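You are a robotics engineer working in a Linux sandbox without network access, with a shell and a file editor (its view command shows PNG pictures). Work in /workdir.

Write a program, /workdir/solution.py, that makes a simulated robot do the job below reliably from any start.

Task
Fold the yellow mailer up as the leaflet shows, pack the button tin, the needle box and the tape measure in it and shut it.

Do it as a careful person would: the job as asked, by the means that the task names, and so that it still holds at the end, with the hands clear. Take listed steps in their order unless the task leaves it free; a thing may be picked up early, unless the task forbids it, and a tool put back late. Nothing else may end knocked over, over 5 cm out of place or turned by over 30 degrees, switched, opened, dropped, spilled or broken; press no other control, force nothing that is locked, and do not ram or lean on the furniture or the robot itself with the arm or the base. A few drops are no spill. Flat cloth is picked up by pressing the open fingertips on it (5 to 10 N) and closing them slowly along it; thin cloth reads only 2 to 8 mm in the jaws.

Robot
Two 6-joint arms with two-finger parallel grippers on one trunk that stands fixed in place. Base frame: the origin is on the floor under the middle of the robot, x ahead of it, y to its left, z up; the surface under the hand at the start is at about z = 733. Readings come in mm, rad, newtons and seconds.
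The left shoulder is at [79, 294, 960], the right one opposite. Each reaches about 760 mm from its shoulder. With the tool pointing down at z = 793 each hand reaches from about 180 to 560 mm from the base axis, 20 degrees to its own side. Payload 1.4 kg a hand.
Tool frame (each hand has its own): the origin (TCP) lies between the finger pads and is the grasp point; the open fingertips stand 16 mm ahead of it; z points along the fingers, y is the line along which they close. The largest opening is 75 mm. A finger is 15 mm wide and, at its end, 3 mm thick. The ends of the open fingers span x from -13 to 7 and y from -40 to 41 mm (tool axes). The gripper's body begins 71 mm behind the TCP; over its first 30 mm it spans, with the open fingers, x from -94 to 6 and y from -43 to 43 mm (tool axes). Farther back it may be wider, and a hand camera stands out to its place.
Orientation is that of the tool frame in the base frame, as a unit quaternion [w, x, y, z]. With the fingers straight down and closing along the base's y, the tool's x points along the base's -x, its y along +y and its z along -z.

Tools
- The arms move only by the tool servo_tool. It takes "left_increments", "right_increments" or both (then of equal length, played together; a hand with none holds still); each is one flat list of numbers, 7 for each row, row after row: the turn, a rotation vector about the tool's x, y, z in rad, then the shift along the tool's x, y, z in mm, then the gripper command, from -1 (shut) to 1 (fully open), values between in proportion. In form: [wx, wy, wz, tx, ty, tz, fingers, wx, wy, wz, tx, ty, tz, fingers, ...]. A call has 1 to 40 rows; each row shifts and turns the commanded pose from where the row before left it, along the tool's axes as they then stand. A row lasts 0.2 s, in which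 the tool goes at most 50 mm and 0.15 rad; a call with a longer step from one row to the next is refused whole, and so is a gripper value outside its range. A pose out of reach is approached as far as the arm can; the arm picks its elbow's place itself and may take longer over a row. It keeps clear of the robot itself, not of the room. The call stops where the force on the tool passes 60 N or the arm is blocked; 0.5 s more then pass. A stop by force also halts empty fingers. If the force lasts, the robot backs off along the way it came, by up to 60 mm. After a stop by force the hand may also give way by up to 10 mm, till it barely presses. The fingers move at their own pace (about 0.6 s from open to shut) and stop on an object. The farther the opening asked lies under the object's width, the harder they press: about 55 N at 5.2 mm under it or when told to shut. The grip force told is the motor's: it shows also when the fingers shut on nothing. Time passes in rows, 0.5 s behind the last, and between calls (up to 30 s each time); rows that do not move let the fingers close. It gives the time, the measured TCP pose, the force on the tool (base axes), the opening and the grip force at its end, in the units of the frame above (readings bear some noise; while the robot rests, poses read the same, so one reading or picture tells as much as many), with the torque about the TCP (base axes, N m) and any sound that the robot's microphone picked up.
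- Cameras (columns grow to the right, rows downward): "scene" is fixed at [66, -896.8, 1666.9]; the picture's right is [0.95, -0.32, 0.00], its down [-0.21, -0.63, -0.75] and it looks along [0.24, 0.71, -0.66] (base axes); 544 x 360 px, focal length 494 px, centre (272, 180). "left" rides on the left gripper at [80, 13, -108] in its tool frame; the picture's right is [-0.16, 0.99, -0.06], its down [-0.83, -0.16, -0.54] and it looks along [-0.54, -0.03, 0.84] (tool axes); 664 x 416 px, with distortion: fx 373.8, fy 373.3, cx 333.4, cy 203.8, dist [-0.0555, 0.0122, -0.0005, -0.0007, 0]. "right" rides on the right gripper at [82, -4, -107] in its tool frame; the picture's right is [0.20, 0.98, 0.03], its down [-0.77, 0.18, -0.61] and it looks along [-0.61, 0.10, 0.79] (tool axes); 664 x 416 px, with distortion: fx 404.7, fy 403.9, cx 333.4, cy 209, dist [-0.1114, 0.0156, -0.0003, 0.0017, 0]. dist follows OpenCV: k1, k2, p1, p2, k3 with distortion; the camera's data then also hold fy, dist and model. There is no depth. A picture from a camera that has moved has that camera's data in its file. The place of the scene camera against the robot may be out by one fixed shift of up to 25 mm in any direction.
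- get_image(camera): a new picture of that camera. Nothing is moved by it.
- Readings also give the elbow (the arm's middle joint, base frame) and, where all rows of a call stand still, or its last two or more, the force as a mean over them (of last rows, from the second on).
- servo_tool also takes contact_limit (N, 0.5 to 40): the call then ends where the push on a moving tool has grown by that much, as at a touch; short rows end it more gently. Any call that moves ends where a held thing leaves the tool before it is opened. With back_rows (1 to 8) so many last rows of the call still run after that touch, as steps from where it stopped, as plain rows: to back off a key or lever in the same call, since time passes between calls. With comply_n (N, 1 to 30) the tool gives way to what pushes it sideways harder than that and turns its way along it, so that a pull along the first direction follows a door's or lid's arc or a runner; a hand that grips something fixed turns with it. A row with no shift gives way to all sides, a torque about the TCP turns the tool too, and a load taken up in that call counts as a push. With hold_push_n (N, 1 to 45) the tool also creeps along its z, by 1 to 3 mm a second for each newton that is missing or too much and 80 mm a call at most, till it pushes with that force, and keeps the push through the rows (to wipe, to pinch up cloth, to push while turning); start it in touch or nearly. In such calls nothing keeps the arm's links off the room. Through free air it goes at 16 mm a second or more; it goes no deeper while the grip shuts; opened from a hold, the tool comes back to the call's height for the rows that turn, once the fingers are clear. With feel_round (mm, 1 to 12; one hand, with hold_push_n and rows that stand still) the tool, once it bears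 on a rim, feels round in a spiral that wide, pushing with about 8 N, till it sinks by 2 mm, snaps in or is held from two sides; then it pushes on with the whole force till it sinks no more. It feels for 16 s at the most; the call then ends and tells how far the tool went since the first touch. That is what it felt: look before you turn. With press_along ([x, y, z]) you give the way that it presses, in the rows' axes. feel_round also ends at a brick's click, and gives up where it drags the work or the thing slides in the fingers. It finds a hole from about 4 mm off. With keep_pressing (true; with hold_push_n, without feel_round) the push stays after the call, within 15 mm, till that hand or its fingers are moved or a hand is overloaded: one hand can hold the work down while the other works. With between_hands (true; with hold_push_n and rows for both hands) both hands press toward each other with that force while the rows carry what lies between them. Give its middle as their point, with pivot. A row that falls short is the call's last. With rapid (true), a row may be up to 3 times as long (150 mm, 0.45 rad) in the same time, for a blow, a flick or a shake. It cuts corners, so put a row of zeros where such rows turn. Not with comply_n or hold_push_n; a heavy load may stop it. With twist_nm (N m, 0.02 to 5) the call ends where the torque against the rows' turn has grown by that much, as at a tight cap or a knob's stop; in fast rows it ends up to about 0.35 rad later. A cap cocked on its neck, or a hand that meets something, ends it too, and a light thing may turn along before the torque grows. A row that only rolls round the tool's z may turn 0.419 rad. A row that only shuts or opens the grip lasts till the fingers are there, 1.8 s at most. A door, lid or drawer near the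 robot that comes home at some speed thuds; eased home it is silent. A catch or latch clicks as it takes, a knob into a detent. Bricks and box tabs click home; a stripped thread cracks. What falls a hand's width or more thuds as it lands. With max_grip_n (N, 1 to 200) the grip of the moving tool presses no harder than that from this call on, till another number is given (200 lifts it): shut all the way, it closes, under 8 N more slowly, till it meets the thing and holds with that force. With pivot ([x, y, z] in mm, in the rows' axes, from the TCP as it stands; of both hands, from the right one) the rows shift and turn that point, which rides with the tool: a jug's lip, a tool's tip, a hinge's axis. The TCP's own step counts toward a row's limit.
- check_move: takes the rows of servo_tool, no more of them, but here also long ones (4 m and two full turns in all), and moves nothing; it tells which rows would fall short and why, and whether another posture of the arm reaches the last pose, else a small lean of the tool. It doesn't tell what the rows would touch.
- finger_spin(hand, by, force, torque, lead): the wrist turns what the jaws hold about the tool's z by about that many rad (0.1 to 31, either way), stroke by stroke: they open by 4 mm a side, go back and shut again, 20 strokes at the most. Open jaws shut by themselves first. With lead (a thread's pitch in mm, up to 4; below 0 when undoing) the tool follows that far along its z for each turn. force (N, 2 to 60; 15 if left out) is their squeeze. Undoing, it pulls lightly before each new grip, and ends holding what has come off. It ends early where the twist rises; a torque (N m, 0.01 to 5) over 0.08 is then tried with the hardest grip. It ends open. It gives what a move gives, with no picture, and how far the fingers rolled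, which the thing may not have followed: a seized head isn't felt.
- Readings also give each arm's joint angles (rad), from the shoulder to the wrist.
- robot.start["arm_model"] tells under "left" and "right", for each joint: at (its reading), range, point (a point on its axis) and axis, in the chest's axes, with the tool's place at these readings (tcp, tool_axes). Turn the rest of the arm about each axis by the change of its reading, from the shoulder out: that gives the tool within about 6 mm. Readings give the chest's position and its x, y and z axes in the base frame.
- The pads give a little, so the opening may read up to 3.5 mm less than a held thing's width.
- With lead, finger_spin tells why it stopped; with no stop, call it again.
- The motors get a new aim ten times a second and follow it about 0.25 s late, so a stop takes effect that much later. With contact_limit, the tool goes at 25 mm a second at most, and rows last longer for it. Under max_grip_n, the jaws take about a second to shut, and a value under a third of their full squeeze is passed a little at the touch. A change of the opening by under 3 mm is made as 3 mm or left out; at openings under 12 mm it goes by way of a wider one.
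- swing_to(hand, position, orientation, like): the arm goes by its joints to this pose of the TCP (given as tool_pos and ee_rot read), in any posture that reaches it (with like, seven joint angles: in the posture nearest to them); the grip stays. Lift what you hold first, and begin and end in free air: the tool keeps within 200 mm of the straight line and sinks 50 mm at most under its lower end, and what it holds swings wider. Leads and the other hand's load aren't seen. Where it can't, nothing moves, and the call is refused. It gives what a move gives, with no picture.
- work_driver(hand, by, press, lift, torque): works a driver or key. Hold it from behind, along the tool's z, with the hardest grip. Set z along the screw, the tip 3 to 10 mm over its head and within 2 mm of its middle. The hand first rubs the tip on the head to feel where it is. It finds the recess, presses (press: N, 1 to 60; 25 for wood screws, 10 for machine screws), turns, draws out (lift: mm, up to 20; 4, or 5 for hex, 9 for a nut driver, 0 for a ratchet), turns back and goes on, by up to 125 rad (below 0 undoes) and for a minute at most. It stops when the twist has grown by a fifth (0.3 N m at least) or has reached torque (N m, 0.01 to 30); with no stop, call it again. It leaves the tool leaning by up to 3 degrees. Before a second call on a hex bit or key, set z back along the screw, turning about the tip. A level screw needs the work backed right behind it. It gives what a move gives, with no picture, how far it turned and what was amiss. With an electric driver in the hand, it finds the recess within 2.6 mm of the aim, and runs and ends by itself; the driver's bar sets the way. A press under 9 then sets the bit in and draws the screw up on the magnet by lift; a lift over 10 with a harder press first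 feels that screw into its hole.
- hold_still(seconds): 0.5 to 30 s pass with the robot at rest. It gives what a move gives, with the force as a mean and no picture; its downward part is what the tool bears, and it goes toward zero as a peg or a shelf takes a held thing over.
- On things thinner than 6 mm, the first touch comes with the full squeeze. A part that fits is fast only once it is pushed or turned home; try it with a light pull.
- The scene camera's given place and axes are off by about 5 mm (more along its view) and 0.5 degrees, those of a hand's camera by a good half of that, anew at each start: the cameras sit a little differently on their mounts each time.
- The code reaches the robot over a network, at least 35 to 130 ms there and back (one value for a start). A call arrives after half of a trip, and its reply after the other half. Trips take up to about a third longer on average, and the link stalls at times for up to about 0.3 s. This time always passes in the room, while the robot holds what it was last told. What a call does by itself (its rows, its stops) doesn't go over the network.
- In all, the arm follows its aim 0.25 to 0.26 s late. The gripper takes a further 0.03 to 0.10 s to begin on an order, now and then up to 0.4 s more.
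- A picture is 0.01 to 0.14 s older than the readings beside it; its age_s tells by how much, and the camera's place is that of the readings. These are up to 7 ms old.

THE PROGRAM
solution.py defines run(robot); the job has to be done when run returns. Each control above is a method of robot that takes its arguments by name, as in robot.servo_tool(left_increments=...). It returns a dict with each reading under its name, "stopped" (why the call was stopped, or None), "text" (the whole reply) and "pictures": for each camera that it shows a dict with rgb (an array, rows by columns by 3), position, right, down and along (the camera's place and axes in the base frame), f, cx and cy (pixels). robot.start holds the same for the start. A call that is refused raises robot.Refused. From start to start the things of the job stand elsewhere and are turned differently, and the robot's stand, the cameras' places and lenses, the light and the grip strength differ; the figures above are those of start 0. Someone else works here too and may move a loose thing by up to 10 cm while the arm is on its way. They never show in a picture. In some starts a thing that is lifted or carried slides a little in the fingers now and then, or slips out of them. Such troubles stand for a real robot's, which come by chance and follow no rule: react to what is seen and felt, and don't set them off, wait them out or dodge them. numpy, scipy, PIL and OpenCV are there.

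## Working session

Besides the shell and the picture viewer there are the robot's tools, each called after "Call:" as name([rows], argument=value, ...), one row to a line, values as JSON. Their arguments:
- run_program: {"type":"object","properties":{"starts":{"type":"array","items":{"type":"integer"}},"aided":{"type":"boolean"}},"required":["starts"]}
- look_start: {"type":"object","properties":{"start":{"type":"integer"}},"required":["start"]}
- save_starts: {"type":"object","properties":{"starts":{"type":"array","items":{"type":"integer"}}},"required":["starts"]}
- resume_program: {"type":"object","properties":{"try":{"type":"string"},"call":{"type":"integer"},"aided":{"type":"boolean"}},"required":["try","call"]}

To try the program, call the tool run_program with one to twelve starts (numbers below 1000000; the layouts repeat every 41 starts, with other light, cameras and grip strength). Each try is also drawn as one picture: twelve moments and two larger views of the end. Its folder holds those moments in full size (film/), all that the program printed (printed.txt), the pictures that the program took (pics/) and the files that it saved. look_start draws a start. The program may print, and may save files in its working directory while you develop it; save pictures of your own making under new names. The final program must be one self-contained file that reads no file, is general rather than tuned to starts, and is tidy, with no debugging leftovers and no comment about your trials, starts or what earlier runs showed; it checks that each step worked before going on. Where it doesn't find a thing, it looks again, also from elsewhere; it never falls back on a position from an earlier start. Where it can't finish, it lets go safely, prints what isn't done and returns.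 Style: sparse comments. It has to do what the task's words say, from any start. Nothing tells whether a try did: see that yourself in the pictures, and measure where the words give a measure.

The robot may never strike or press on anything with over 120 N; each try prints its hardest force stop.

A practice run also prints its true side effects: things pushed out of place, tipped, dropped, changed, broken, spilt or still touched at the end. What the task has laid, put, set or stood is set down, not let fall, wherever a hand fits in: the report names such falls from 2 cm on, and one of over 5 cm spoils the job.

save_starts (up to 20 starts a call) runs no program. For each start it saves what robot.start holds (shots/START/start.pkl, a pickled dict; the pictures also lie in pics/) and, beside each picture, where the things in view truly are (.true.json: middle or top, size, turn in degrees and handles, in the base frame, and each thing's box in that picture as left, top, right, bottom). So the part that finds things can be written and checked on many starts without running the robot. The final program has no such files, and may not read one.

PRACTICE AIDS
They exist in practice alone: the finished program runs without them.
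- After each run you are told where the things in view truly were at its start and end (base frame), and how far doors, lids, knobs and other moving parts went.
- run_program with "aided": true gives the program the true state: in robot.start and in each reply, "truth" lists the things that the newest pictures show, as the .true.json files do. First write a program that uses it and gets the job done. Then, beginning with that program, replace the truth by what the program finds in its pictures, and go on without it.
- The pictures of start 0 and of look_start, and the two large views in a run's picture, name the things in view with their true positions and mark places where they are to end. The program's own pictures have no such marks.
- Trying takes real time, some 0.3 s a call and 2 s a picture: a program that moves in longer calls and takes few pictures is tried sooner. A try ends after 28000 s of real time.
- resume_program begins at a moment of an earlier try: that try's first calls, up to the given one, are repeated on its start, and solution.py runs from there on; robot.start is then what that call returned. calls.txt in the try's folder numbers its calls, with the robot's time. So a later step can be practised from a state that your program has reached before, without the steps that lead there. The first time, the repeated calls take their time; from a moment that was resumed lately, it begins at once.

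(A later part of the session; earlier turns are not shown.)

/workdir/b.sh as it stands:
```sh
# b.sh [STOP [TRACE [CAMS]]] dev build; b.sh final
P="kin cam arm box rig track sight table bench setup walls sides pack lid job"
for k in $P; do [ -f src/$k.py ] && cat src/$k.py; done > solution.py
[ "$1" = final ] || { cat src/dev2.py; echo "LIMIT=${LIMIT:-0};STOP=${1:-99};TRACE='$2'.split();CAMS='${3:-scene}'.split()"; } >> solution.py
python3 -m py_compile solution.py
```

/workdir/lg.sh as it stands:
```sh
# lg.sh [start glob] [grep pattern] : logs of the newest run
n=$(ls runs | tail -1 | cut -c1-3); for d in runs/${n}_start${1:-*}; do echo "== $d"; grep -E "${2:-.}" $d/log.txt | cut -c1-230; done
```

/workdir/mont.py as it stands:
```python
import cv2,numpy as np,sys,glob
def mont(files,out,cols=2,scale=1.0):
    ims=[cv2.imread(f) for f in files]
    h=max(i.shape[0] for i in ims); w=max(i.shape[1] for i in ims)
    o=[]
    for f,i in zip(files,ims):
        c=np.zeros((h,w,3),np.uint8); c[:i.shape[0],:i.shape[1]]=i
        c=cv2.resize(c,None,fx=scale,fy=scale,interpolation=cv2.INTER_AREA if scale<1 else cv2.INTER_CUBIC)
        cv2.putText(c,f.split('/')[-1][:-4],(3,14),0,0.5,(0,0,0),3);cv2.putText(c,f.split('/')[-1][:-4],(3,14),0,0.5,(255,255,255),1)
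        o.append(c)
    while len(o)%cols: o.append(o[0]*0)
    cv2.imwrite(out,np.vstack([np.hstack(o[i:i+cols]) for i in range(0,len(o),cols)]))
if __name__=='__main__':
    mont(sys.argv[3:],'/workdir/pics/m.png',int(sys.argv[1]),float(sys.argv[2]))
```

```bash
cd /workdir && for s in 0 9 1; do echo == $s; sed -n '/^CK 9/,/^CK 11/p' runs/107_start$s/log.txt | grep -v 'held thing' | cut -c1-170; done; for s in 2 3 4 8 39; do echo == $s; sed -n '/^CK 9/,/^CK 11/p' runs/107_start$s/log.txt | grep -v 'held thing' | head -16| cut -c1-170; done
```

```text
== 0
CK 9 sweep_front_ear -1 call 374
 379  569s look_round 895 0.87: f=83~82 b=~40 box(406,1,-90) err(2,0,0)
 386  581s fold_side 382 0.83: b=90 Ro=~-1 Rt=~1 Ri=~1 box(407,-1,-89) err(0,-1,0) l e(0,0,5) P(0,0,-16) g2
 396  605s fold_side 361 0.81: Ro=~53 Rt=42~40 Ri=2~3 LbE=91 box(404,3,-90) err(-1,1,1) l e(1,2,5) P(0,0,-16) g2
      bear 0.3
      resync right (0,-1,0) (0,0,0)
 439  667s fold_side 368 0.76: Ro=~79 Rt=77~86 Ri=~86 box(406,5,-90) err(0,3,0) l e(2,-1,3) P(0,0,-16) g2
 441  669s fold_side 371 0.82: f=83~83 box(406,5,-90) err(0,3,0) l e(2,-1,3) P(0,0,-16) g2
  ! 447 ['heard: click, click']
 451  684s fold_side 376 0.88: f=88 Ro=~88 Rt=80~92 Ri=~90 LbE=89 box(409,3,-89) err(0,3,0) l e(2,-1,3) P(0,0,-16) g2
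 455  690s fold_side: box(409,3,-89) err(3,10,-1) l e(-6,-12,-11) P(0,0,0) g36
CK 10 fold_side 1 call 455
      resync left (-2,2,-4) (-1,4,0)
 462  699s look_round 873 0.86: f=~88 b=~90 Ro=90 Ri=99 box(407,-7,-88) err(1,0,0)
 467  707s fold_side 355 0.85: Lo=~-0 Lt=~0 Li=~-0 box(405,-6,-88) err(0,-2,0) r e(-4,6,2) P(0,0,-16) g9
 477  731s fold_side 298 0.82: Lo=~53 Lt=47~49 Li=2~-2 box(405,-4,-88) err(-1,0,-1) r e(-4,5,2) P(0,0,-16) g9
      bear 5.9
  ! 491 ['heard: click, click']
      resync left (2,0,1) (0,0,0)
 499  764s fold_side 345 0.82: Lo=~89 Lt=80~91 Li=~68 box(407,-7,-88) err(0,-2,-1) r e(-2,4,2) P(0,0,-16) g9 l e(2,5,7) P(0,0,0) g74
 501  766s fold_side 341 0.82: f=89~89 box(407,-7,-88) err(0,-2,-1) r e(-2,4,2) P(0,0,-16) g9 l e(2,5,7) P(0,0,0) g74
 511  781s fold_side 332 0.76: Lo=~80 Lt=94~90 Li=~88 box(408,-6,-88) err(1,-1,-1) r e(-2,4,2) P(0,0,-16) g9
 515  787s fold_side: box(408,-6,-88) err(1,0,-1) r e(4,-6,-4) P(0,0,0) g36
CK 11 fold_side -1 call 515
== 9
CK 9 sweep_front_ear -1 call 398
 403  601s look_round 863 0.87: f=82~82 b=~38 box(398,-2,-90) err(0,0,0)
 410  613s fold_side 357 0.78: b=91 Ro=~-1 Rt=~0 Ri=0~0 box(400,-3,-90) err(1,-1,-1) l e(-1,1,2) P(0,0,-16) g2
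 420  637s fold_side 353 0.83: Ro=~53 Rt=38~44 Ri=8~0 box(398,-2,-90) err(-1,0,1) l e(0,2,3) P(0,0,-16) g2
      bear 0.0
      resync right (-1,-2,2) (1,1,0)
 463  701s fold_side 357 0.74: Ro=~79 Rt=76~88 Ri=~88 RfE=90 box(400,2,-89) err(-1,4,0) r e(1,2,7) P(0,0,0) g75 l e(1,0,2) P(0,0,-16) g2
 465  704s fold_side 364 0.81: f=83~83 box(400,1,-89) err(-1,4,0) r e(1,2,7) P(0,0,0) g75 l e(1,0,2) P(0,0,-16) g2
 475  718s fold_side 371 0.78: Ro=~79 Rt=79~89 Ri=~88 LbE=86 box(405,-2,-87) err(1,3,0) l e(1,0,2) P(0,0,-16) g2
 477  721s fold_side 368 0.83: f=84~84 box(405,-2,-87) err(1,2,-1) l e(1,0,2) P(0,0,-16) g2
  ! 483 ['heard: click, click']
 487  735s fold_side 364 0.77: f=88 Ro=~79 Rt=88~88 Ri=~87 box(405,-2,-87) err(1,2,0) l e(1,0,2) P(0,0,-16) g2
 491  742s fold_side: box(405,-2,-87) err(1,4,0) l e(-3,-10,-8) P(0,0,0) g36
CK 10 fold_side 1 call 491
      resync left (0,2,-3) (-1,4,1)
 498  751s look_round 859 0.87: f=88~88 b=~91 Ro=90 Ri=92 box(404,-7,-86) err(0,0,0)
 503  759s fold_side 343 0.84: Lo=~-1 Lt=~-0 Li=0~-0 box(402,-7,-86) err(0,-1,0) r e(-4,-1,1) P(0,0,-16) g9
 513  783s fold_side 319 0.86: Lo=~53 Lt=47~49 Li=2~-2 box(403,-6,-87) err(0,0,0) r e(-3,0,1) P(0,0,-16) g9
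      bear 0.0
  ! 532 ['heard: click, click']
      resync left (0,0,0) (0,0,0)
 540  820s fold_side 346 0.79: Lo=~89 Lt=80~90 Li=~68 box(406,-8,-87) err(0,-2,0) r e(-6,0,1) P(0,0,-16) g9 l e(2,3,7) P(0,0,0) g75
 542  823s fold_side 336 0.82: f=89~89 box(406,-8,-87) err(0,-2,0) r e(-6,0,1) P(0,0,-16) g9 l e(2,3,7) P(0,0,0) g75
 552  837s fold_side 294 0.80: Lo=~81 Lt=93~75 Li=~75 box(407,-8,-87) err(2,-2,0) r e(-6,0,1) P(0,0,-16) g9
 556  844s fold_side: box(407,-8,-87) err(3,-4,0) r e(2,-10,-7) P(0,0,0) g36
CK 11 fold_side -1 call 556
== 1
CK 9 sweep_front_ear -1 call 360
 365  546s look_round 943 0.89: f=82~81 b=~39 box(405,0,-91) err(1,0,1)
 372  559s fold_side 370 0.83: b=91 Ro=~1 Rt=-0~-2 Ri=~-2 LbE=88 box(406,0,-90) err(1,2,1) l e(7,-4,-3) P(0,0,-16) g2
 382  583s fold_side 345 0.84: Ro=~53 Rt=37~52 Ri=16~0 box(404,0,-90) err(0,1,1) l e(4,-1,-2) P(0,0,-16) g2
      bear 0.0
      resync right (-1,-2,1) (0,0,0)
 425  646s fold_side 386 0.86: f=84 Ro=~89 Rt=77~92 Ri=~90 box(404,2,-90) err(0,4,0) l e(4,-3,-3) P(0,0,-16) g2
 427  649s fold_side 389 0.86: f=84~83 box(404,2,-90) err(0,4,1) l e(4,-3,-3) P(0,0,-16) g2
  ! 433 ['heard: click, click']
 437  663s fold_side 372 0.87: f=88 Ro=~88 Rt=80~91 Ri=~90 LbE=87 box(408,0,-88) err(1,3,1) l e(3,-3,-3) P(0,0,-16) g2
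 441  669s fold_side: box(408,0,-88) err(6,3,0) l e(-3,-11,-13) P(0,0,0) g36
CK 10 fold_side 1 call 441
      resync left (0,2,-6) (0,3,1)
 448  678s look_round 908 0.87: f=89~90 b=~91 Ro=90 Ri=99 box(403,-3,-88) err(1,0,0)
 453  686s fold_side 343 0.78: Lo=~-0 Lt=-0~-0 Li=-0~-0 box(402,2,-88) err(1,-1,1) r e(-7,3,3) P(0,0,-16) g9
 463  711s fold_side 311 0.81: Lo=~53 Lt=47~47 Li=2~-1 box(402,2,-88) err(0,0,0) r e(-6,3,2) P(0,0,-16) g9
      bear 0.0
      resync left (1,-1,0) (0,0,0)
 506  779s fold_side 352 0.82: Lo=90~89 Lt=79~91 Li=~68 LfE=90 box(404,-1,-88) err(2,-2,1) r e(-5,4,2) P(0,0,-16) g9
 508  782s fold_side 350 0.82: f=89~88 box(404,-1,-88) err(2,-1,1) r e(-5,4,2) P(0,0,-16) g9
  ! 513 ['heard: click, click']
 517  795s fold_side 335 0.82: Lo=90~88 Lt=94~92 Li=~73 box(406,1,-87) err(3,0,1) r e(-5,4,2) P(0,0,-16) g9
 521  802s fold_side: box(406,1,-87) err(3,0,0) r e(5,-4,-4) P(0,0,0) g36
CK 11 fold_side -1 call 521
== 2
CK 9 sweep_front_ear -1 call 425
 430  649s look_round 938 0.89: f=80~80 b=~39 box(405,0,-90) err(1,-1,0)
 437  661s fold_side 396 0.85: b=91 Ro=~-1 Rt=~0 Ri=~0 box(407,-1,-89) err(1,0,0) l e(1,3,5) P(0,0,-16) g2
 447  685s fold_side 195 0.62: Ro=~87 Rt=34~83 Ri=2~70 LbE=102 box(388,0,-99) err(-4,-14,0) l e(-2,5,4) P(0,0,-16) g2
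 449  689s fold_side 214 0.60: f=80~79 box(391,1,-99) err(-1,-13,1) l e(-2,5,4) P(0,0,-16) g2
 459  704s fold_side 416 0.81: Ro=~29 Rt=48~12 Ri=1~33 box(395,19,-100) err(2,-1,0) l e(-7,6,5) P(0,0,-16) g2
      bear 0.0
 498  764s fold_side 328 0.84: Ro=~54 Rt=52~70 Ri=~45 box(392,14,-101) err(1,-2,0) l e(-2,7,5) P(0,0,-16) g2
      bear 0.0
      resync right (-3,-1,-2) (1,1,0)
 539  828s fold_side 346 0.84: Ro=~54 Rt=48~68 Ri=~47 box(389,12,-100) err(0,-1,0) l e(-1,2,3) P(0,0,-16) g2
      bear 0.0
      resync right (-2,-2,-2) (1,1,0)
 580  889s fold_side 342 0.84: Ro=~54 Rt=48~68 Ri=~46 box(389,11,-100) err(-1,-1,0) l e(-1,2,4) P(0,0,-16) g2
      bear 0.0
      resync right (-1,-2,-3) (1,1,0)
== 3
CK 9 sweep_front_ear -1 call 407
 412  630s look_round 872 0.86: f=82~82 b=~39 box(401,0,-90) err(0,0,1)
 419  643s fold_side 375 0.82: b=91 Ro=~-1 Rt=~2 Ri=~-1 box(402,0,-90) err(1,3,0) l e(4,-1,2) P(0,0,-16) g2
 429  668s fold_side 359 0.84: Ro=~52 Rt=42~44 Ri=5~5 box(401,-1,-89) err(-1,1,1) l e(4,1,4) P(0,0,-16) g2
      bear 0.0
      resync right (-1,-1,0) (1,1,0)
 472  734s fold_side 366 0.88: Ro=~53 Rt=45~58 Ri=66~54 RfE=87 box(404,1,-88) err(-1,1,0) l e(1,1,2) P(0,0,-16) g2
      bear 0.0
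      resync right (0,1,0) (0,0,0)
 515  801s fold_side 372 0.89: Ro=~53 Rt=45~60 Ri=67~53 box(404,0,-89) err(0,1,1) r e(-2,4,6) P(0,0,0) g75 l e(1,0,1) P(0,0,-16) g2
      bear 4.6
      resync right (1,-1,0) (0,1,0)
 559  873s fold_side 375 0.88: Ro=~53 Rt=45~63 Ri=68~50 box(403,0,-89) err(-1,2,0) r e(-1,5,6) P(0,0,0) g75 l e(2,1,1) P(0,0,-16) g2
      bear 0.0
      resync right (-1,-1,1) (0,1,0)
 603  941s fold_side 374 0.89: Ro=~53 Rt=45~57 Ri=68~55 box(405,-2,-88) err(-1,1,1) r e(0,2,7) P(0,0,0) g75 l e(3,0,1) P(0,0,-16) g2
== 4
CK 9 sweep_front_ear -1 call 427
 432  657s look_round 884 0.84: f=82~82 b=~39 box(402,-1,-90) err(0,0,0)
 439  669s fold_side 381 0.84: b=92 Ro=~-1 Rt=~1 Ri=~1 box(403,1,-90) err(0,3,-1) l e(1,2,1) P(0,0,-16) g2
 449  694s fold_side 348 0.84: Ro=~54 Rt=34~41 Ri=16~8 box(402,-2,-89) err(-2,-1,0) l e(3,3,2) P(0,0,-16) g2
      bear 0.0
 488  759s fold_side 343 0.84: Ro=~54 Rt=38~53 Ri=69~53 LbE=89 box(406,-4,-88) err(0,0,0) l e(4,3,2) P(0,0,-16) g2
      bear 12.0
 504  784s fold_side 341 0.84: Ro=~54 Rt=38~48 Ri=69~59 box(407,-4,-87) err(-2,1,0) l e(3,4,2) P(0,0,-16) g2
      bear 0.0
      resync right (-3,-1,0) (1,1,0)
 546  846s fold_side 345 0.83: Ro=~54 Rt=38~49 Ri=72~61 LbE=87 box(406,-4,-87) err(-2,1,0) l e(3,-1,0) P(0,0,-16) g2
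      bear 0.0
      resync right (0,0,1) (1,0,0)
 588  909s fold_side 360 0.85: Ro=~54 Rt=38~49 Ri=72~62 box(404,-3,-87) err(-2,0,0) r e(-1,4,7) P(0,0,0) g75 l e(2,-2,0) P(0,0,-16) g2
      bear 0.0
      resync right (-2,-1,0) (1,1,0)
== 8
CK 9 sweep_front_ear -1 call 380
 385  586s look_round 936 0.90: f=81~81 b=~38 box(403,-1,-90) err(0,-1,0)
 392  599s fold_side 315 0.70: b=89 Ro=~5 Rt=0~-6 Ri=~-5 LbE=88 box(403,-2,-89) err(-1,2,0) tilt2 l e(5,-4,1) P(0,0,-16) g2
 402  623s fold_side 348 0.82: Ro=~54 Rt=28~44 Ri=24~6 box(400,-6,-89) err(-1,-1,0) l e(6,-3,-1) P(0,0,-16) g2
      bear 0.0
 441  685s fold_side 346 0.83: Ro=~54 Rt=37~60 Ri=71~47 RfE=86 LbE=90 LfE=98 box(399,-6,-92) err(0,-2,0) l e(7,-2,-1) P(0,0,-16) g2
      bear 0.0
 479  747s fold_side 349 0.86: f=83 Ro=~54 Rt=37~57 Ri=71~50 box(397,-5,-92) err(-1,-1,0) l e(6,-3,-2) P(0,0,-16) g2
      bear 0.5
 513  801s fold_side 342 0.85: Ro=~54 Rt=37~59 Ri=71~49 LbE=93 LfE=101 box(394,-2,-94) err(0,-2,-1) l e(6,-2,-1) P(0,0,-16) g2
      bear 0.9
      resync right (-2,-1,1) (1,1,0)
 551  858s fold_side 347 0.83: Ro=~54 Rt=37~57 Ri=71~52 box(393,1,-95) err(-1,0,0) r e(0,2,7) P(0,0,0) g75 l e(5,-1,-1) P(0,0,-16) g2
      bear 0.9
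 585  923s fold_side 339 0.83: Ro=~54 Rt=37~54 Ri=72~55 LfE=96 box(392,0,-96) err(1,-2,0) l e(4,-2,-3) P(0,0,-16) g2
      bear 0.4
== 39
CK 9 sweep_front_ear -1 call 383
 388  584s look_round 935 0.88: f=81~81 b=~39 box(412,0,-89) err(1,-2,0)
 395  596s fold_side 362 0.86: b=91 Ro=~-1 Rt=~0 Ri=~0 box(413,4,-89) err(0,0,-1) l e(-3,3,4) P(0,0,-16) g2
 405  620s fold_side 283 0.80: Ro=~53 Rt=39~8 Ri=2~34 LbE=98 box(402,12,-96) err(0,-2,0) l e(-5,6,5) P(0,0,-16) g2
      bear 0.0
 444  678s fold_side 336 0.88: Ro=~54 Rt=43~57 Ri=67~53 box(405,10,-95) err(0,-4,0) l e(-4,6,4) P(0,0,-16) g2
      bear 4.6
      resync right (-2,-2,-3) (1,2,0)
 485  736s fold_side 331 0.87: Ro=~53 Rt=43~58 Ri=67~54 LbE=95 box(403,8,-94) err(-1,-1,0) l e(-4,3,3) P(0,0,-16) g2
      bear 0.0
 523  792s fold_side 327 0.85: Ro=~54 Rt=43~58 Ri=68~54 box(403,7,-95) err(1,-3,0) l e(-3,3,3) P(0,0,-16) g2
      bear 0.0
      resync right (-4,-1,-1) (1,1,0)
 565  858s fold_side 336 0.84: Ro=~54 Rt=43~56 Ri=68~56 box(402,6,-94) err(-1,-2,0) l e(-2,1,2) P(0,0,-16) g2
      bear 0.0
      resync right (-2,-3,-2) (1,1,0)
```

```bash
cd /workdir && cat src/walls.py; LIMIT=190 sh b.sh -1 "+bear +lock_side +raise_side +roll_side" "right scene"
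```

```text
class Walls(Setup):
    """Folds the tray. A crease springs back by about a third, so each is bent well past where it is to stand."""

    def hold(self, s, x, y, axes, gap=0, push=(0, 0, -20)):
        self.lift(s)
        self.go({s: [self.pose(s, (x, y, z), axes, gap) for z in (93, 11)]})
        self.go({s: [self.pose(s, (x, y, 4), axes, gap, push=force) for force in ((0, 0, 0), push * UP, push)]}, 30)

    def crease_back_ear(self, s):
        ear, upright, most = HAND[s] + ' back ear', (-90, 180, 7), 148

        def rim(x, z, push=(0, 0, 0)):
            return self.pose(s, (x, 81, z), upright, 60, (1, 0, 0), push)

        def prying(a, force):
            (c, n), lift = cs(a), min(a / 25, 1)
            return rim(95 + 54 * c, 1 + 54 * n, (-force * c - lift * n, 0, lift * c - force * n))

        def face(a, force=0.0):
            (c, n), over = cs(a), np.clip((a - 70) / 50, 0, 1)
            return self.pose(s, (95 + 36 * c + 1.5 * n, 81, 1.5 + 36 * n - 1.5 * c), (-90, 180, 7 + 15 * over),
                             45 - 10 * over, (1, 0, 0), (-force * n, 0, force * c))

        self.find_mailer({ear: (0, 120)})
        self.hold(-s, 28, 81, (0, 170, 33))
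        for force in (6, 8, 4.5, 7, 9):
            self.go({s: rim(159, 70)})
            self.look([s], {ear: (0, 120)})
            if self.box[ear] < 25:
                self.go({s: rim(154, 8)})
                self.go({s: [rim(153, 0, (0, 0, -2)), rim(149, 0, (-2, 0, -4)), rim(149, 0, (-force, 0, -4))]}, 25)
                self.go({s: [prying(a, force) for a in np.linspace(0, 30, 5)]}, 50, rest=1)
                self.go({s: [rim(130, 28, (-2, 0, 0)), face(70, 2.2)]}, 50)
            else:
                self.go({s: [rim(159, 28), face(70)]}, 60)
            self.go({s: [face(a, 2.2) for a in np.linspace(90, most, 4)]}, 50)
            self.rig.wait(6)
            self.go({s: [face(110), face(80), face(80).moved(50 * UP), rim(159, 90)]}, 70)
            self.look([s], {ear: (0, 120)})
            if self.box[ear] > 85:
                return self.park(-s)
            if self.box[ear] > 50:
                most = min(170, most + (95 - self.box[ear]) / 0.7)
        raise Trouble('the %s does not stand up' % ear)

    def take_ear(self, s, r=19, out=None):
        """Pinches a back ear, as a handle for the back wall."""
        def pinch():
            (c, n), t = cs(self.box['back']), out or 24 + self.box['back'] / 9
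            return self.pose(s, (95, 59 + r * c - t * n, 1.5 + r * n + t * c), (-90, 90, 3), 30)

        self.go({s: pinch().moved(self.way(s, 0, -self.box['back'] / 3, 60))})
        self.go({s: pinch()})
        if not 0.8 < self.grip(s) < 7:
            raise Trouble('the back ear is not in the fingers')
        return self.aim(s)

    def raise_back(self, s):
        self.find_mailer({'back': (0, 90)})
        self.hold(-s, 15, 8, (0, 175, 33))
        for _ in range(6):
            start = self.box['back']
            if start > 36:
                return self.park(-s)
            pinch = self.take_ear(s)
            self.go({s: [self.swung(pinch, (0, 59, 1.5), rx(a), rx(start + a) @ vec(0, -0.8, 0.5) * min(a / 5, 4))
                         for a in np.linspace(0, 50, 8)]}, 60)
            self.rig.wait(5)
            self.go({s: [self.swung(pinch, (0, 59, 1.5), rx(a)) for a in (35, 17)]}, 60)
            self.let_go(s)
            self.park(s)
            self.look([s], {'back': (0, 90)})
        raise Trouble('the back wall does not stand up')

    def advance(self):
        """Carries the mailer ahead by both back ears, to make room for the work on the front wall."""
        goal = self.berth(max(WORK + 30, self.table.front + 110))
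        if goal['x'] - self.box['x'] > 8 or abs(self.box['yaw'] + 90) > 12:
            pinches = {s: self.take_ear(s) for s in HAND}
            shift, twist = origin(goal) - origin(self.box), rz(-90 - self.box['yaw'])
            self.go({s: self.swung(pinch, (0, 0, 0), twist).moved(shift) for s, pinch in pinches.items()}, 40, rest=2)
            self.box = goal
            for s in HAND:
                self.let_go(s)
            self.find_mailer({'back': (10, 90)})

    def start_front(self, s):
        """Holds the front wall down and tips the rest up, so that a finger fits under the wall afterwards."""
        for _ in range(3):
            self.find_mailer({'front': (0, 60), 'back': (10, 90)})
            if self.box['front'] > 11:
                return
            self.advance()
            self.hold(-s, 10, -90, (0, 170, 33))
            pinch = self.take_ear(s)
            self.go({s: [self.swung(pinch, (0, -59, 1.5), rx(a), rx(a) @ vec(0, -0.4, 0.9) * min(a / 8, 2.3))
                         for a in np.linspace(0, 50, 8)]}, 70)
            self.rig.wait(5)
            self.go({s: [self.swung(pinch, (0, -59, 1.5), rx(a)) for a in (35, 20)]}, 60)
            self.lift(-s, 70)
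            self.go({s: pinch}, 60)
            self.let_go(s)
        raise Trouble('the front wall stays flat')

    def raise_front(self, s):
        def face(a, r=44):
            c, n = cs(a)
            axes = 0, np.interp(a, (50, 110), (90, 115)), 38
            return self.pose(s, (22, -59 - r * c - 4 * n, 1.5 + r * n - 4 * c), axes), self.way(s, 0, n, c)

        most = 143
        self.find_mailer({'front': (0, 100)})
        for _ in range(4):
            start = self.box['front']
            under = max(8, start - 25)
            self.go({s: [face(under, 62)[0].moved(90 * UP), face(under, 62)[0], face(under + 1, 48)[0]]})
            self.hold(-s, 0, 37, (0, 180, 42), 32, (0, -3, -26))
            self.rig.bear(HAND[s], [face(a) for a in np.linspace(start, most, 8)], 2)
            self.rig.wait(6)
            self.go({s: [face(a)[0] for a in (110, 85, 60)]}, 60)
            self.park(s)
            self.find_mailer({'front': (0, 110), 'back': (10, 90)})
            if self.box['front'] > 76:
                return
            if self.box['front'] > 50:
                most = min(152, most + (82 - self.box['front']) / 0.7)
        raise Trouble('the front wall does not stand up')

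    def on_front(self, s, z=25, gap=0, force=0):
        return self.pose(s, (49 + 0.3 * (z - 25), -60.5, z), (0, 180, 34), gap, push=(0, 0, -force))

    def clamp_front(self, s, force):
        self.lift(s)
        self.go({s: [self.on_front(s, 100, 44), self.on_front(s, 25, 44)]})
        if not 0.8 < self.grip(s) < 7:
            raise Trouble('the front wall is not in the fingers')
        self.go({s: self.on_front(s, force=force)})

    def centre_tray(self, ranges={}):
        """Finds the tray, and brings it back before the robot by its front wall if it has strayed."""
        for _ in range(3):
            fit = self.find_mailer(ranges)
            goal = self.berth(max(WORK, self.table.front + 72))
            if self.box['lid'] > 14 or (abs(origin(goal) - origin(self.box)).max() < 13 and abs(self.box['yaw'] + 90) < 5):
                return fit
            s = 1 if self.box['yaw'] + 90 + self.box['y'] / 3 < 0 else -1
            self.clamp_front(s, 0)
            self.box = goal
            self.go({s: self.on_front(s)}, 60, rest=1)
            self.rig.settle(HAND[s], within=3)
            self.let_go(s)
        return self.find_mailer(ranges)

    def sweep_front_ear(self, s):
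        def face(a, force=0.0):
            c, n = cs(a)
            return self.pose(s, (95 + 27 * c + 7 * n, -59.5 + 27 * n - 7 * c, 36), (np.clip(a - 185, -150, -95), 0, 0),
                             push=(-force * n, force * c, 0))

        ear, most = HAND[s] + ' front ear', 137
        self.centre_tray({'front': (50, 110), ear: (0, 120)})
        self.clamp_front(-s, 18)
        for _ in range(4):
            self.look([s], {'front': (70, 100)})
            start = self.box[ear]
            self.go({s: [face(start - 25).moved(60 * UP), face(start - 25)]})
            self.go({s: [face(a, min((a - start) / 20, 2.5)) for a in np.linspace(start, most, 8)]}, 60)
            self.rig.wait(6)
            self.go({s: [face(110), face(70), face(70).moved(50 * UP)]}, 70)
            self.park(s)
            self.look([s], {ear: (0, 130)})
            if self.box[ear] > 78:
                return self.let_go(-s)
            if self.box[ear] > 50:
                most = min(165, most + (88 - self.box[ear]) / 0.7)
        raise Trouble('the %s does not stay in' % ear)
```

Call:
resume_program(try="107_start8", call=380, aided=true)

```text
start 8: the program ran to its end; ended at 708 s after 192 calls; force stops 0; side effects: mk box left back ear is still touched; mk box left front ear is still touched; picture: runs/108_start8/film.png
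truly, at the start (base frame, mm): yellow mailer middle [353.0, -96.0, 737.0], turned -76.0 degrees; button tin middle [445.0, 303.0, 748.0], turned 2.0 degrees; yellow mailer inside top [356.0, -95.0, 739.0], turned -76.0 degrees; needle box middle [254.0, 182.0, 746.0], turned -10.0 degrees; tape measure middle [679.0, -266.0, 745.0], turned 151.0 degrees; yellow mailer right outer wall middle [384.0, -218.0, 737.0], turned to -0.0 degrees (shut 90.0, open 0.0); yellow mailer right front ear middle [300.0, -234.0, 737.0], turned to -0.0 degrees (shut 90.0, open 0.0); yellow mailer left inner wall middle [306.0, 85.0, 737.0], turned to 0.0 degrees (shut 90.0, open 0.0); yellow mailer right wall top middle [391.0, -248.0, 737.0], turned to 0.0 degrees (shut 90.0, open 0.0); yellow mailer left wall top middle [314.0, 56.0, 737.0], turned to 0.0 degrees (shut 90.0, open 0.0); yellow mailer right inner wall middle [399.0, -278.0, 737.0], turned to 0.0 degrees (shut 90.0, open 0.0); yellow mailer left outer wall middle [321.0, 26.0, 737.0], turned to -0.0 degrees (shut 90.0, open 0.0); yellow mailer front wall middle [269.0, -117.0, 737.0], turned to 0.0 degrees (shut 90.0, open 0.0); yellow mailer right back ear middle [465.0, -192.0, 737.0], turned to 0.0 degrees (shut 90.0, open 0.0); yellow mailer left back ear middle [405.0, 42.0, 737.0], turned to 0.0 degrees (shut 90.0, open 0.0); yellow mailer left front ear middle [240.0, 0.0, 737.0], turned to -0.0 degrees (shut 90.0, open 0.0)
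truly, at the end (base frame, mm): yellow mailer middle [401.0, 2.0, 737.0], turned -91.0 degrees; button tin middle [391.0, 391.0, 748.0], turned 16.0 degrees; tape measure middle [679.0, -266.0, 745.0], turned 151.0 degrees; yellow mailer left back ear middle [437.0, 95.0, 764.0], turned to 90.7 degrees (shut 90.0, open 0.0); yellow mailer left outer wall middle [404.0, 128.0, 738.0], turned to 0.9 degrees (shut 90.0, open 0.0); yellow mailer left front ear middle [366.0, 93.0, 767.0], turned to 98.9 degrees (shut 90.0, open 0.0); yellow mailer right wall top middle [398.0, -130.0, 785.0], turned to 39.8 degrees (shut 90.0, open 0.0); yellow mailer left wall top middle [404.0, 158.0, 738.0], turned to -0.0 degrees (shut 90.0, open 0.0); yellow mailer right inner wall middle [399.0, -104.0, 795.0], turned to 71.6 degrees (shut 90.0, open 0.0); yellow mailer right outer wall middle [399.0, -114.0, 760.0], turned to 52.1 degrees (shut 90.0, open 0.0); yellow mailer left lid wing middle [467.0, 107.0, 851.0], turned to 0.0 degrees (shut 90.0, open 0.0); yellow mailer left inner wall middle [405.0, 189.0, 739.0], turned to 0.0 degrees (shut 90.0, open 0.0); yellow mailer right front ear middle [362.0, -94.0, 767.0], turned to 86.7 degrees (shut 90.0, open 0.0); yellow mailer back wall middle [461.0, 0.0, 765.0], turned to 88.2 degrees (shut 90.0, open 0.0); yellow mailer right back ear middle [433.0, -95.0, 765.0], turned to 87.9 degrees (shut 90.0, open 0.0); yellow mailer right lid wing middle [462.0, -107.0, 851.0], turned to 0.0 degrees (shut 90.0, open 0.0)
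truly, parts that move: yellow mailer right outer wall turns from 90 (shut) to 0 (open) degrees: -0 at the start, -0 to 90.5 on the way, 52.1 at the end; yellow mailer right front ear turns from 90 (shut) to 0 (open) degrees: -0 at the start, -4.7 to 149.3 on the way, 86.7 at the end; yellow mailer left inner wall turns from 90 (shut) to 0 (open) degrees: 0 at the start, 0 to 0 on the way, 0 at the end; yellow mailer right wall top turns from 90 (shut) to 0 (open) degrees: 0 at the start, 0 to 73.7 on the way, 39.8 at the end; yellow mailer left wall top turns from 90 (shut) to 0 (open) degrees: 0 at the start, 0 to 0 on the way, -0 at the end; yellow mailer right inner wall turns from 90 (shut) to 0 (open) degrees: 0 at the start, 0 to 120.1 on the way, 71.6 at the end; yellow mailer left outer wall turns from 90 (shut) to 0 (open) degrees: -0 at the start, -0 to 5.7 on the way, 0.9 at the end; yellow mailer front wall turns from 90 (shut) to 0 (open) degrees: 0 at the start, 0 to 136.9 on the way, 81.9 at the end
```

```bash
cd /workdir; sh lg.sh | cut -c1-170; cat pv.py
```

```text
== runs/108_start8
resumed /workdir/ck2/8_316.3_178.3_900.2_343.2_-79.5_815.9_581.1.pkl [316.1 178.2 900.3 343.4 -79.4 815.8 581.1]
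 385  586s look_round 945 0.91: f=81~81 b=~38 box(403,-2,-90) err(0,-1,0)
 392  599s fold_side 327 0.72: b=88 Ro=~4 Rt=~-5 Ri=~-4 LbE=88 box(403,-5,-89) err(-1,0,0) tilt2 l e(6,-5,1) P(0,0,-16) g2
 395  601s   raise_side+11.0: Lo=6 err(-1,-1,0) tilt6 l e(6,-2,3) P(0,0,-10) g2
 398  603s   raise_side+12.0: err(-1,-1,0) tilt6 l e(5,-2,3) P(0,0,-10) g2
 401  605s   raise_side+12.1: err(-1,-1,0) tilt6 l e(5,-2,3) P(0,0,-10) g2
 404  606s   raise_side+12.2: err(-1,-1,0) tilt6 l e(5,-2,3) P(0,0,-10) g2
 407  607s   raise_side+13.0: Ro=10 Rt=5 Ri=4 Lo=1 err(-1,1,1) tilt1 r e(2,-2,-3) P(0,0,0) g45 l e(5,-3,-1) P(0,0,-16) g2
 410  609s   raise_side+14.0: Ro=22 Rt=9 Ri=8 err(-1,0,1) tilt1 r e(2,-2,-1) P(-1,0,1) g45 l e(6,-2,0) P(0,0,-16) g2
 413  610s   raise_side+14.1: Ro=41 err(-1,0,1) tilt1 r e(1,-1,0) P(-1,0,1) g45 l e(6,-2,0) P(0,0,-16) g2
 416  611s   raise_side+14.2: Ro=60 Rt=7 err(-1,0,1) tilt1 r e(0,0,0) P(-2,0,0) g45 l e(6,-2,0) P(0,0,-16) g2
 419  613s   raise_side+14.3: Ro=79 Ri=5 err(-1,0,1) tilt1 r e(0,1,1) P(-2,0,0) g45 l e(6,-2,-1) P(0,0,-16) g2
 422  614s   raise_side+14.4: Ro=90 Rt=13 Ri=10 RbE=90 RfE=90 err(-1,0,1) tilt1 r e(5,3,-3) P(-2,0,-1) g45 l e(6,-2,-1) P(0,0,-16) g2
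 425  615s   raise_side+15.0: Rt=43 Ri=13 err(0,0,1) tilt1 r e(6,4,-5) P(-2,0,-2) g44 l e(6,-3,-1) P(2,0,-16) g2
 428  617s   raise_side+15.1: Rt=59 Ri=40 RfE=92 err(1,1,1) r e(9,2,-5) P(-1,0,-4) g44 l e(7,-3,-1) P(2,0,-16) g2
 432  623s   raise_side+17.0: Ro=88 Rt=41 Ri=24 RfE=89 err(1,1,1) r e(-1,-1,-3) P(-1,0,-1) g44 l e(7,-4,-1) P(0,0,-16) g2
 435  625s   raise_side+17.1: Ro=65 Rt=36 Ri=21 RbE=88 err(1,1,1) l e(7,-4,-1) P(0,0,-16) g2
 438  626s   raise_side+17.2: Ro=51 Rt=33 Ri=19 err(1,1,1) l e(7,-4,-1) P(0,0,-16) g2
 441  628s   raise_side+17.3: err(1,1,1) l e(7,-4,-1) P(0,0,-16) g2
 444  632s fold_side 348 0.82: Ro=~54 Rt=33~45 Ri=19~4 box(400,-8,-90) err(-2,-1,0) l e(8,-4,-1) P(0,0,-16) g2
 447  636s   roll_side+11.0: err(-1,-1,1) l e(8,-4,-1) P(0,0,-16) g2
 450  637s   roll_side+11.1: err(-1,-1,1) l e(8,-4,-1) P(0,0,-16) g2
 453  638s   roll_side+11.2: err(-1,-1,1) l e(8,-4,-1) P(0,0,-16) g2
 456  639s   roll_side+12.0: Ro=56 err(-1,-1,1) r e(-2,-1,3) P(-2,0,0) g42 l e(8,-4,-1) P(0,0,-16) g2
 459  641s   roll_side+12.1: Ro=68 err(-1,-1,1) r e(-3,-2,3) P(-2,0,0) g42 l e(8,-4,-1) P(1,0,-16) g2
 462  642s   roll_side+12.2: Ro=78 LfE=97 err(0,-1,1) r e(-3,-3,3) P(-2,0,0) g42 l e(10,-2,0) P(2,0,-16) g2
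 465  643s   roll_side+12.3: Ro=90 Rt=36 err(0,-1,1) r e(-4,-2,2) P(-2,0,0) g42 l e(10,-2,0) P(2,0,-16) g2
 468  644s     bear: Ro=86 Rt=55 Ri=30 err(0,-1,1) r e(-2,-2,-5) P(-2,0,-4) g42 l e(10,-3,0) P(2,0,-16) g2
 471  646s     bear: Ro=90 Rt=61 Ri=34 RbE=90 RfE=92 err(0,-1,1) r e(0,-1,-1) P(-2,0,-3) g42 l e(10,-3,0) P(2,0,-16) g2
 474  647s     bear: Rt=71 Ri=40 err(0,-1,1) r e(-1,1,4) P(-2,0,-3) g41 l e(10,-3,0) P(2,0,-16) g2
 477  649s     bear: Rt=74 Ri=49 RfE=95 err(0,-1,1) r e(-1,1,5) P(-2,0,-4) g38 l e(10,-3,0) P(2,0,-16) g2
 480  651s     bear: Ro=87 Rt=68 Ri=72 RfE=89 err(0,-1,1) r e(-1,0,3) P(-1,0,-5) g35 l e(10,-3,0) P(2,0,-16) g2
 483  652s     bear: Ri=85 err(0,-1,1) r e(-1,-5,-7) P(-1,0,-5) g32 l e(10,-3,0) P(2,0,-16) g2
 486  654s     bear: Ri=90 err(0,-1,1) r e(-1,-6,-6) P(0,0,-4) g30 l e(10,-3,0) P(2,0,-16) g2
 489  655s     bear: err(0,-1,1) r e(0,-5,-5) P(0,0,-2) g30 l e(10,-3,0) P(2,0,-16) g2
 492  656s     bear: LbE=90 err(0,-1,1) r e(-2,-7,-5) P(0,0,0) g30 l e(10,-3,0) P(2,0,-16) g2
 495  657s     bear: err(0,-1,1) r e(-1,-6,-5) P(0,0,0) g30 l e(10,-3,0) P(2,0,-16) g2
 498  658s     bear: err(0,-1,1) r e(-1,-6,-5) P(0,0,0) g30 l e(10,-3,0) P(2,0,-16) g2
      bear 0.0
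 501  660s   roll_side+18.0: err(0,-1,1) l e(9,-4,-1) P(0,0,-16) g2
 504  661s   lock_side+6.0: Ri=92 err(1,-1,2) r e(-8,-5,-3) P(0,0,0) g30 l e(9,-4,-1) P(0,0,-16) g2
 507  663s   grip 15.6: Ro=90 Rt=66 Ri=107 err(1,-1,2) l e(9,-4,-1) P(0,0,-16) g2
 510  664s   grip 11.5: Ri=112 err(1,-1,2) l e(8,-4,-1) P(0,0,-16) g2
 513  666s   grip 16.6: Rt=64 Ri=108 err(1,-1,2) l e(9,-4,-1) P(0,0,-16) g2
 516  668s   grip 12.0: Ri=112 err(1,-2,2) l e(8,-4,-1) P(0,0,-16) g2
 519  669s   grip 15.1: err(1,-2,2) l e(8,-4,-1) P(0,0,-16) g2
 522  672s   grip 9.4: Rt=61 Ri=119 err(1,-2,2) l e(8,-4,-1) P(0,0,-16) g2
 525  673s   grip 14.4: Rt=58 err(1,-2,2) l e(8,-4,-1) P(0,0,-16) g2
 528  675s   grip 10.8: err(1,-2,2) tilt1 l e(8,-4,-1) P(0,0,-16) g2
 531  676s   grip 13.9: err(1,-2,2) tilt1 l e(8,-4,-1) P(0,0,-16) g2
 534  678s   grip 10.1: err(1,-2,2) tilt1 l e(8,-4,-1) P(0,0,-16) g2
 537  679s   grip 13.2: err(1,-2,2) tilt1 l e(8,-4,-1) P(0,0,-16) g2
 540  681s   grip 9.4: err(1,-2,2) tilt1 l e(8,-4,-1) P(0,0,-16) g2
 543  683s   grip 12.5: err(1,-2,2) tilt1 l e(8,-4,-1) P(0,0,-16) g2
 546  685s   grip 8.9: err(1,-2,2) tilt1 l e(8,-4,-1) P(0,0,-16) g2
 549  687s   grip 13.9: err(1,-2,2) tilt1 l e(8,-4,-1) P(0,0,-16) g2
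 552  688s   lock_side+14.0: err(1,-2,2) tilt1 l e(8,-4,-1) P(0,0,-16) g2
 555  691s   grip 9.1: err(1,-2,2) tilt1 l e(7,-4,-1) P(0,0,-16) g2
 558  693s   lock_side+16.0: Rt=60 err(2,-2,2) r e(-3,-3,-4) P(0,0,-22) g9 l e(8,-4,-1) P(0,0,-16) g2
 564  702s fold_side 345 0.84: Ro=~54 Rt=40~56 Ri=72~55 RfE=87 box(398,-7,-92) err(0,-1,0) l e(8,-4,-1) P(0,0,-16) g2
 567  706s   roll_side+11.0: Ro=52 err(0,-2,0) l e(8,-4,-1) P(0,0,-16) g2
LIMIT
 572  707s end: RbE=88 box(398,-7,-92) err(0,-2,0) l e(8,-4,-1) P(0,0,-16) g2
real 298s
# pv.py RUN cols scale call... : pictures taken at these calls -> pics/m.png
import sys,glob
from mont import mont
run=sorted(glob.glob(f'runs/{sys.argv[1]}*'))[0]
calls=[int(l.split()[0]) for l in open(run+'/calls.txt') if 'get_image' in l];pics=sorted(glob.glob(run+'/pics/*.png'),key=lambda f:int(f.split('/')[-1].split('_')[0]))
of=dict(zip(calls[::-1],pics[::-1]));mont([of[int(n)] for n in sys.argv[4:]],'pics/m.png',int(sys.argv[2]),float(sys.argv[3]))
```

```bash
cd /workdir && python3 pv.py 108 2 1.0 427 476 479 503 521 557
```

```text
(no output)
```

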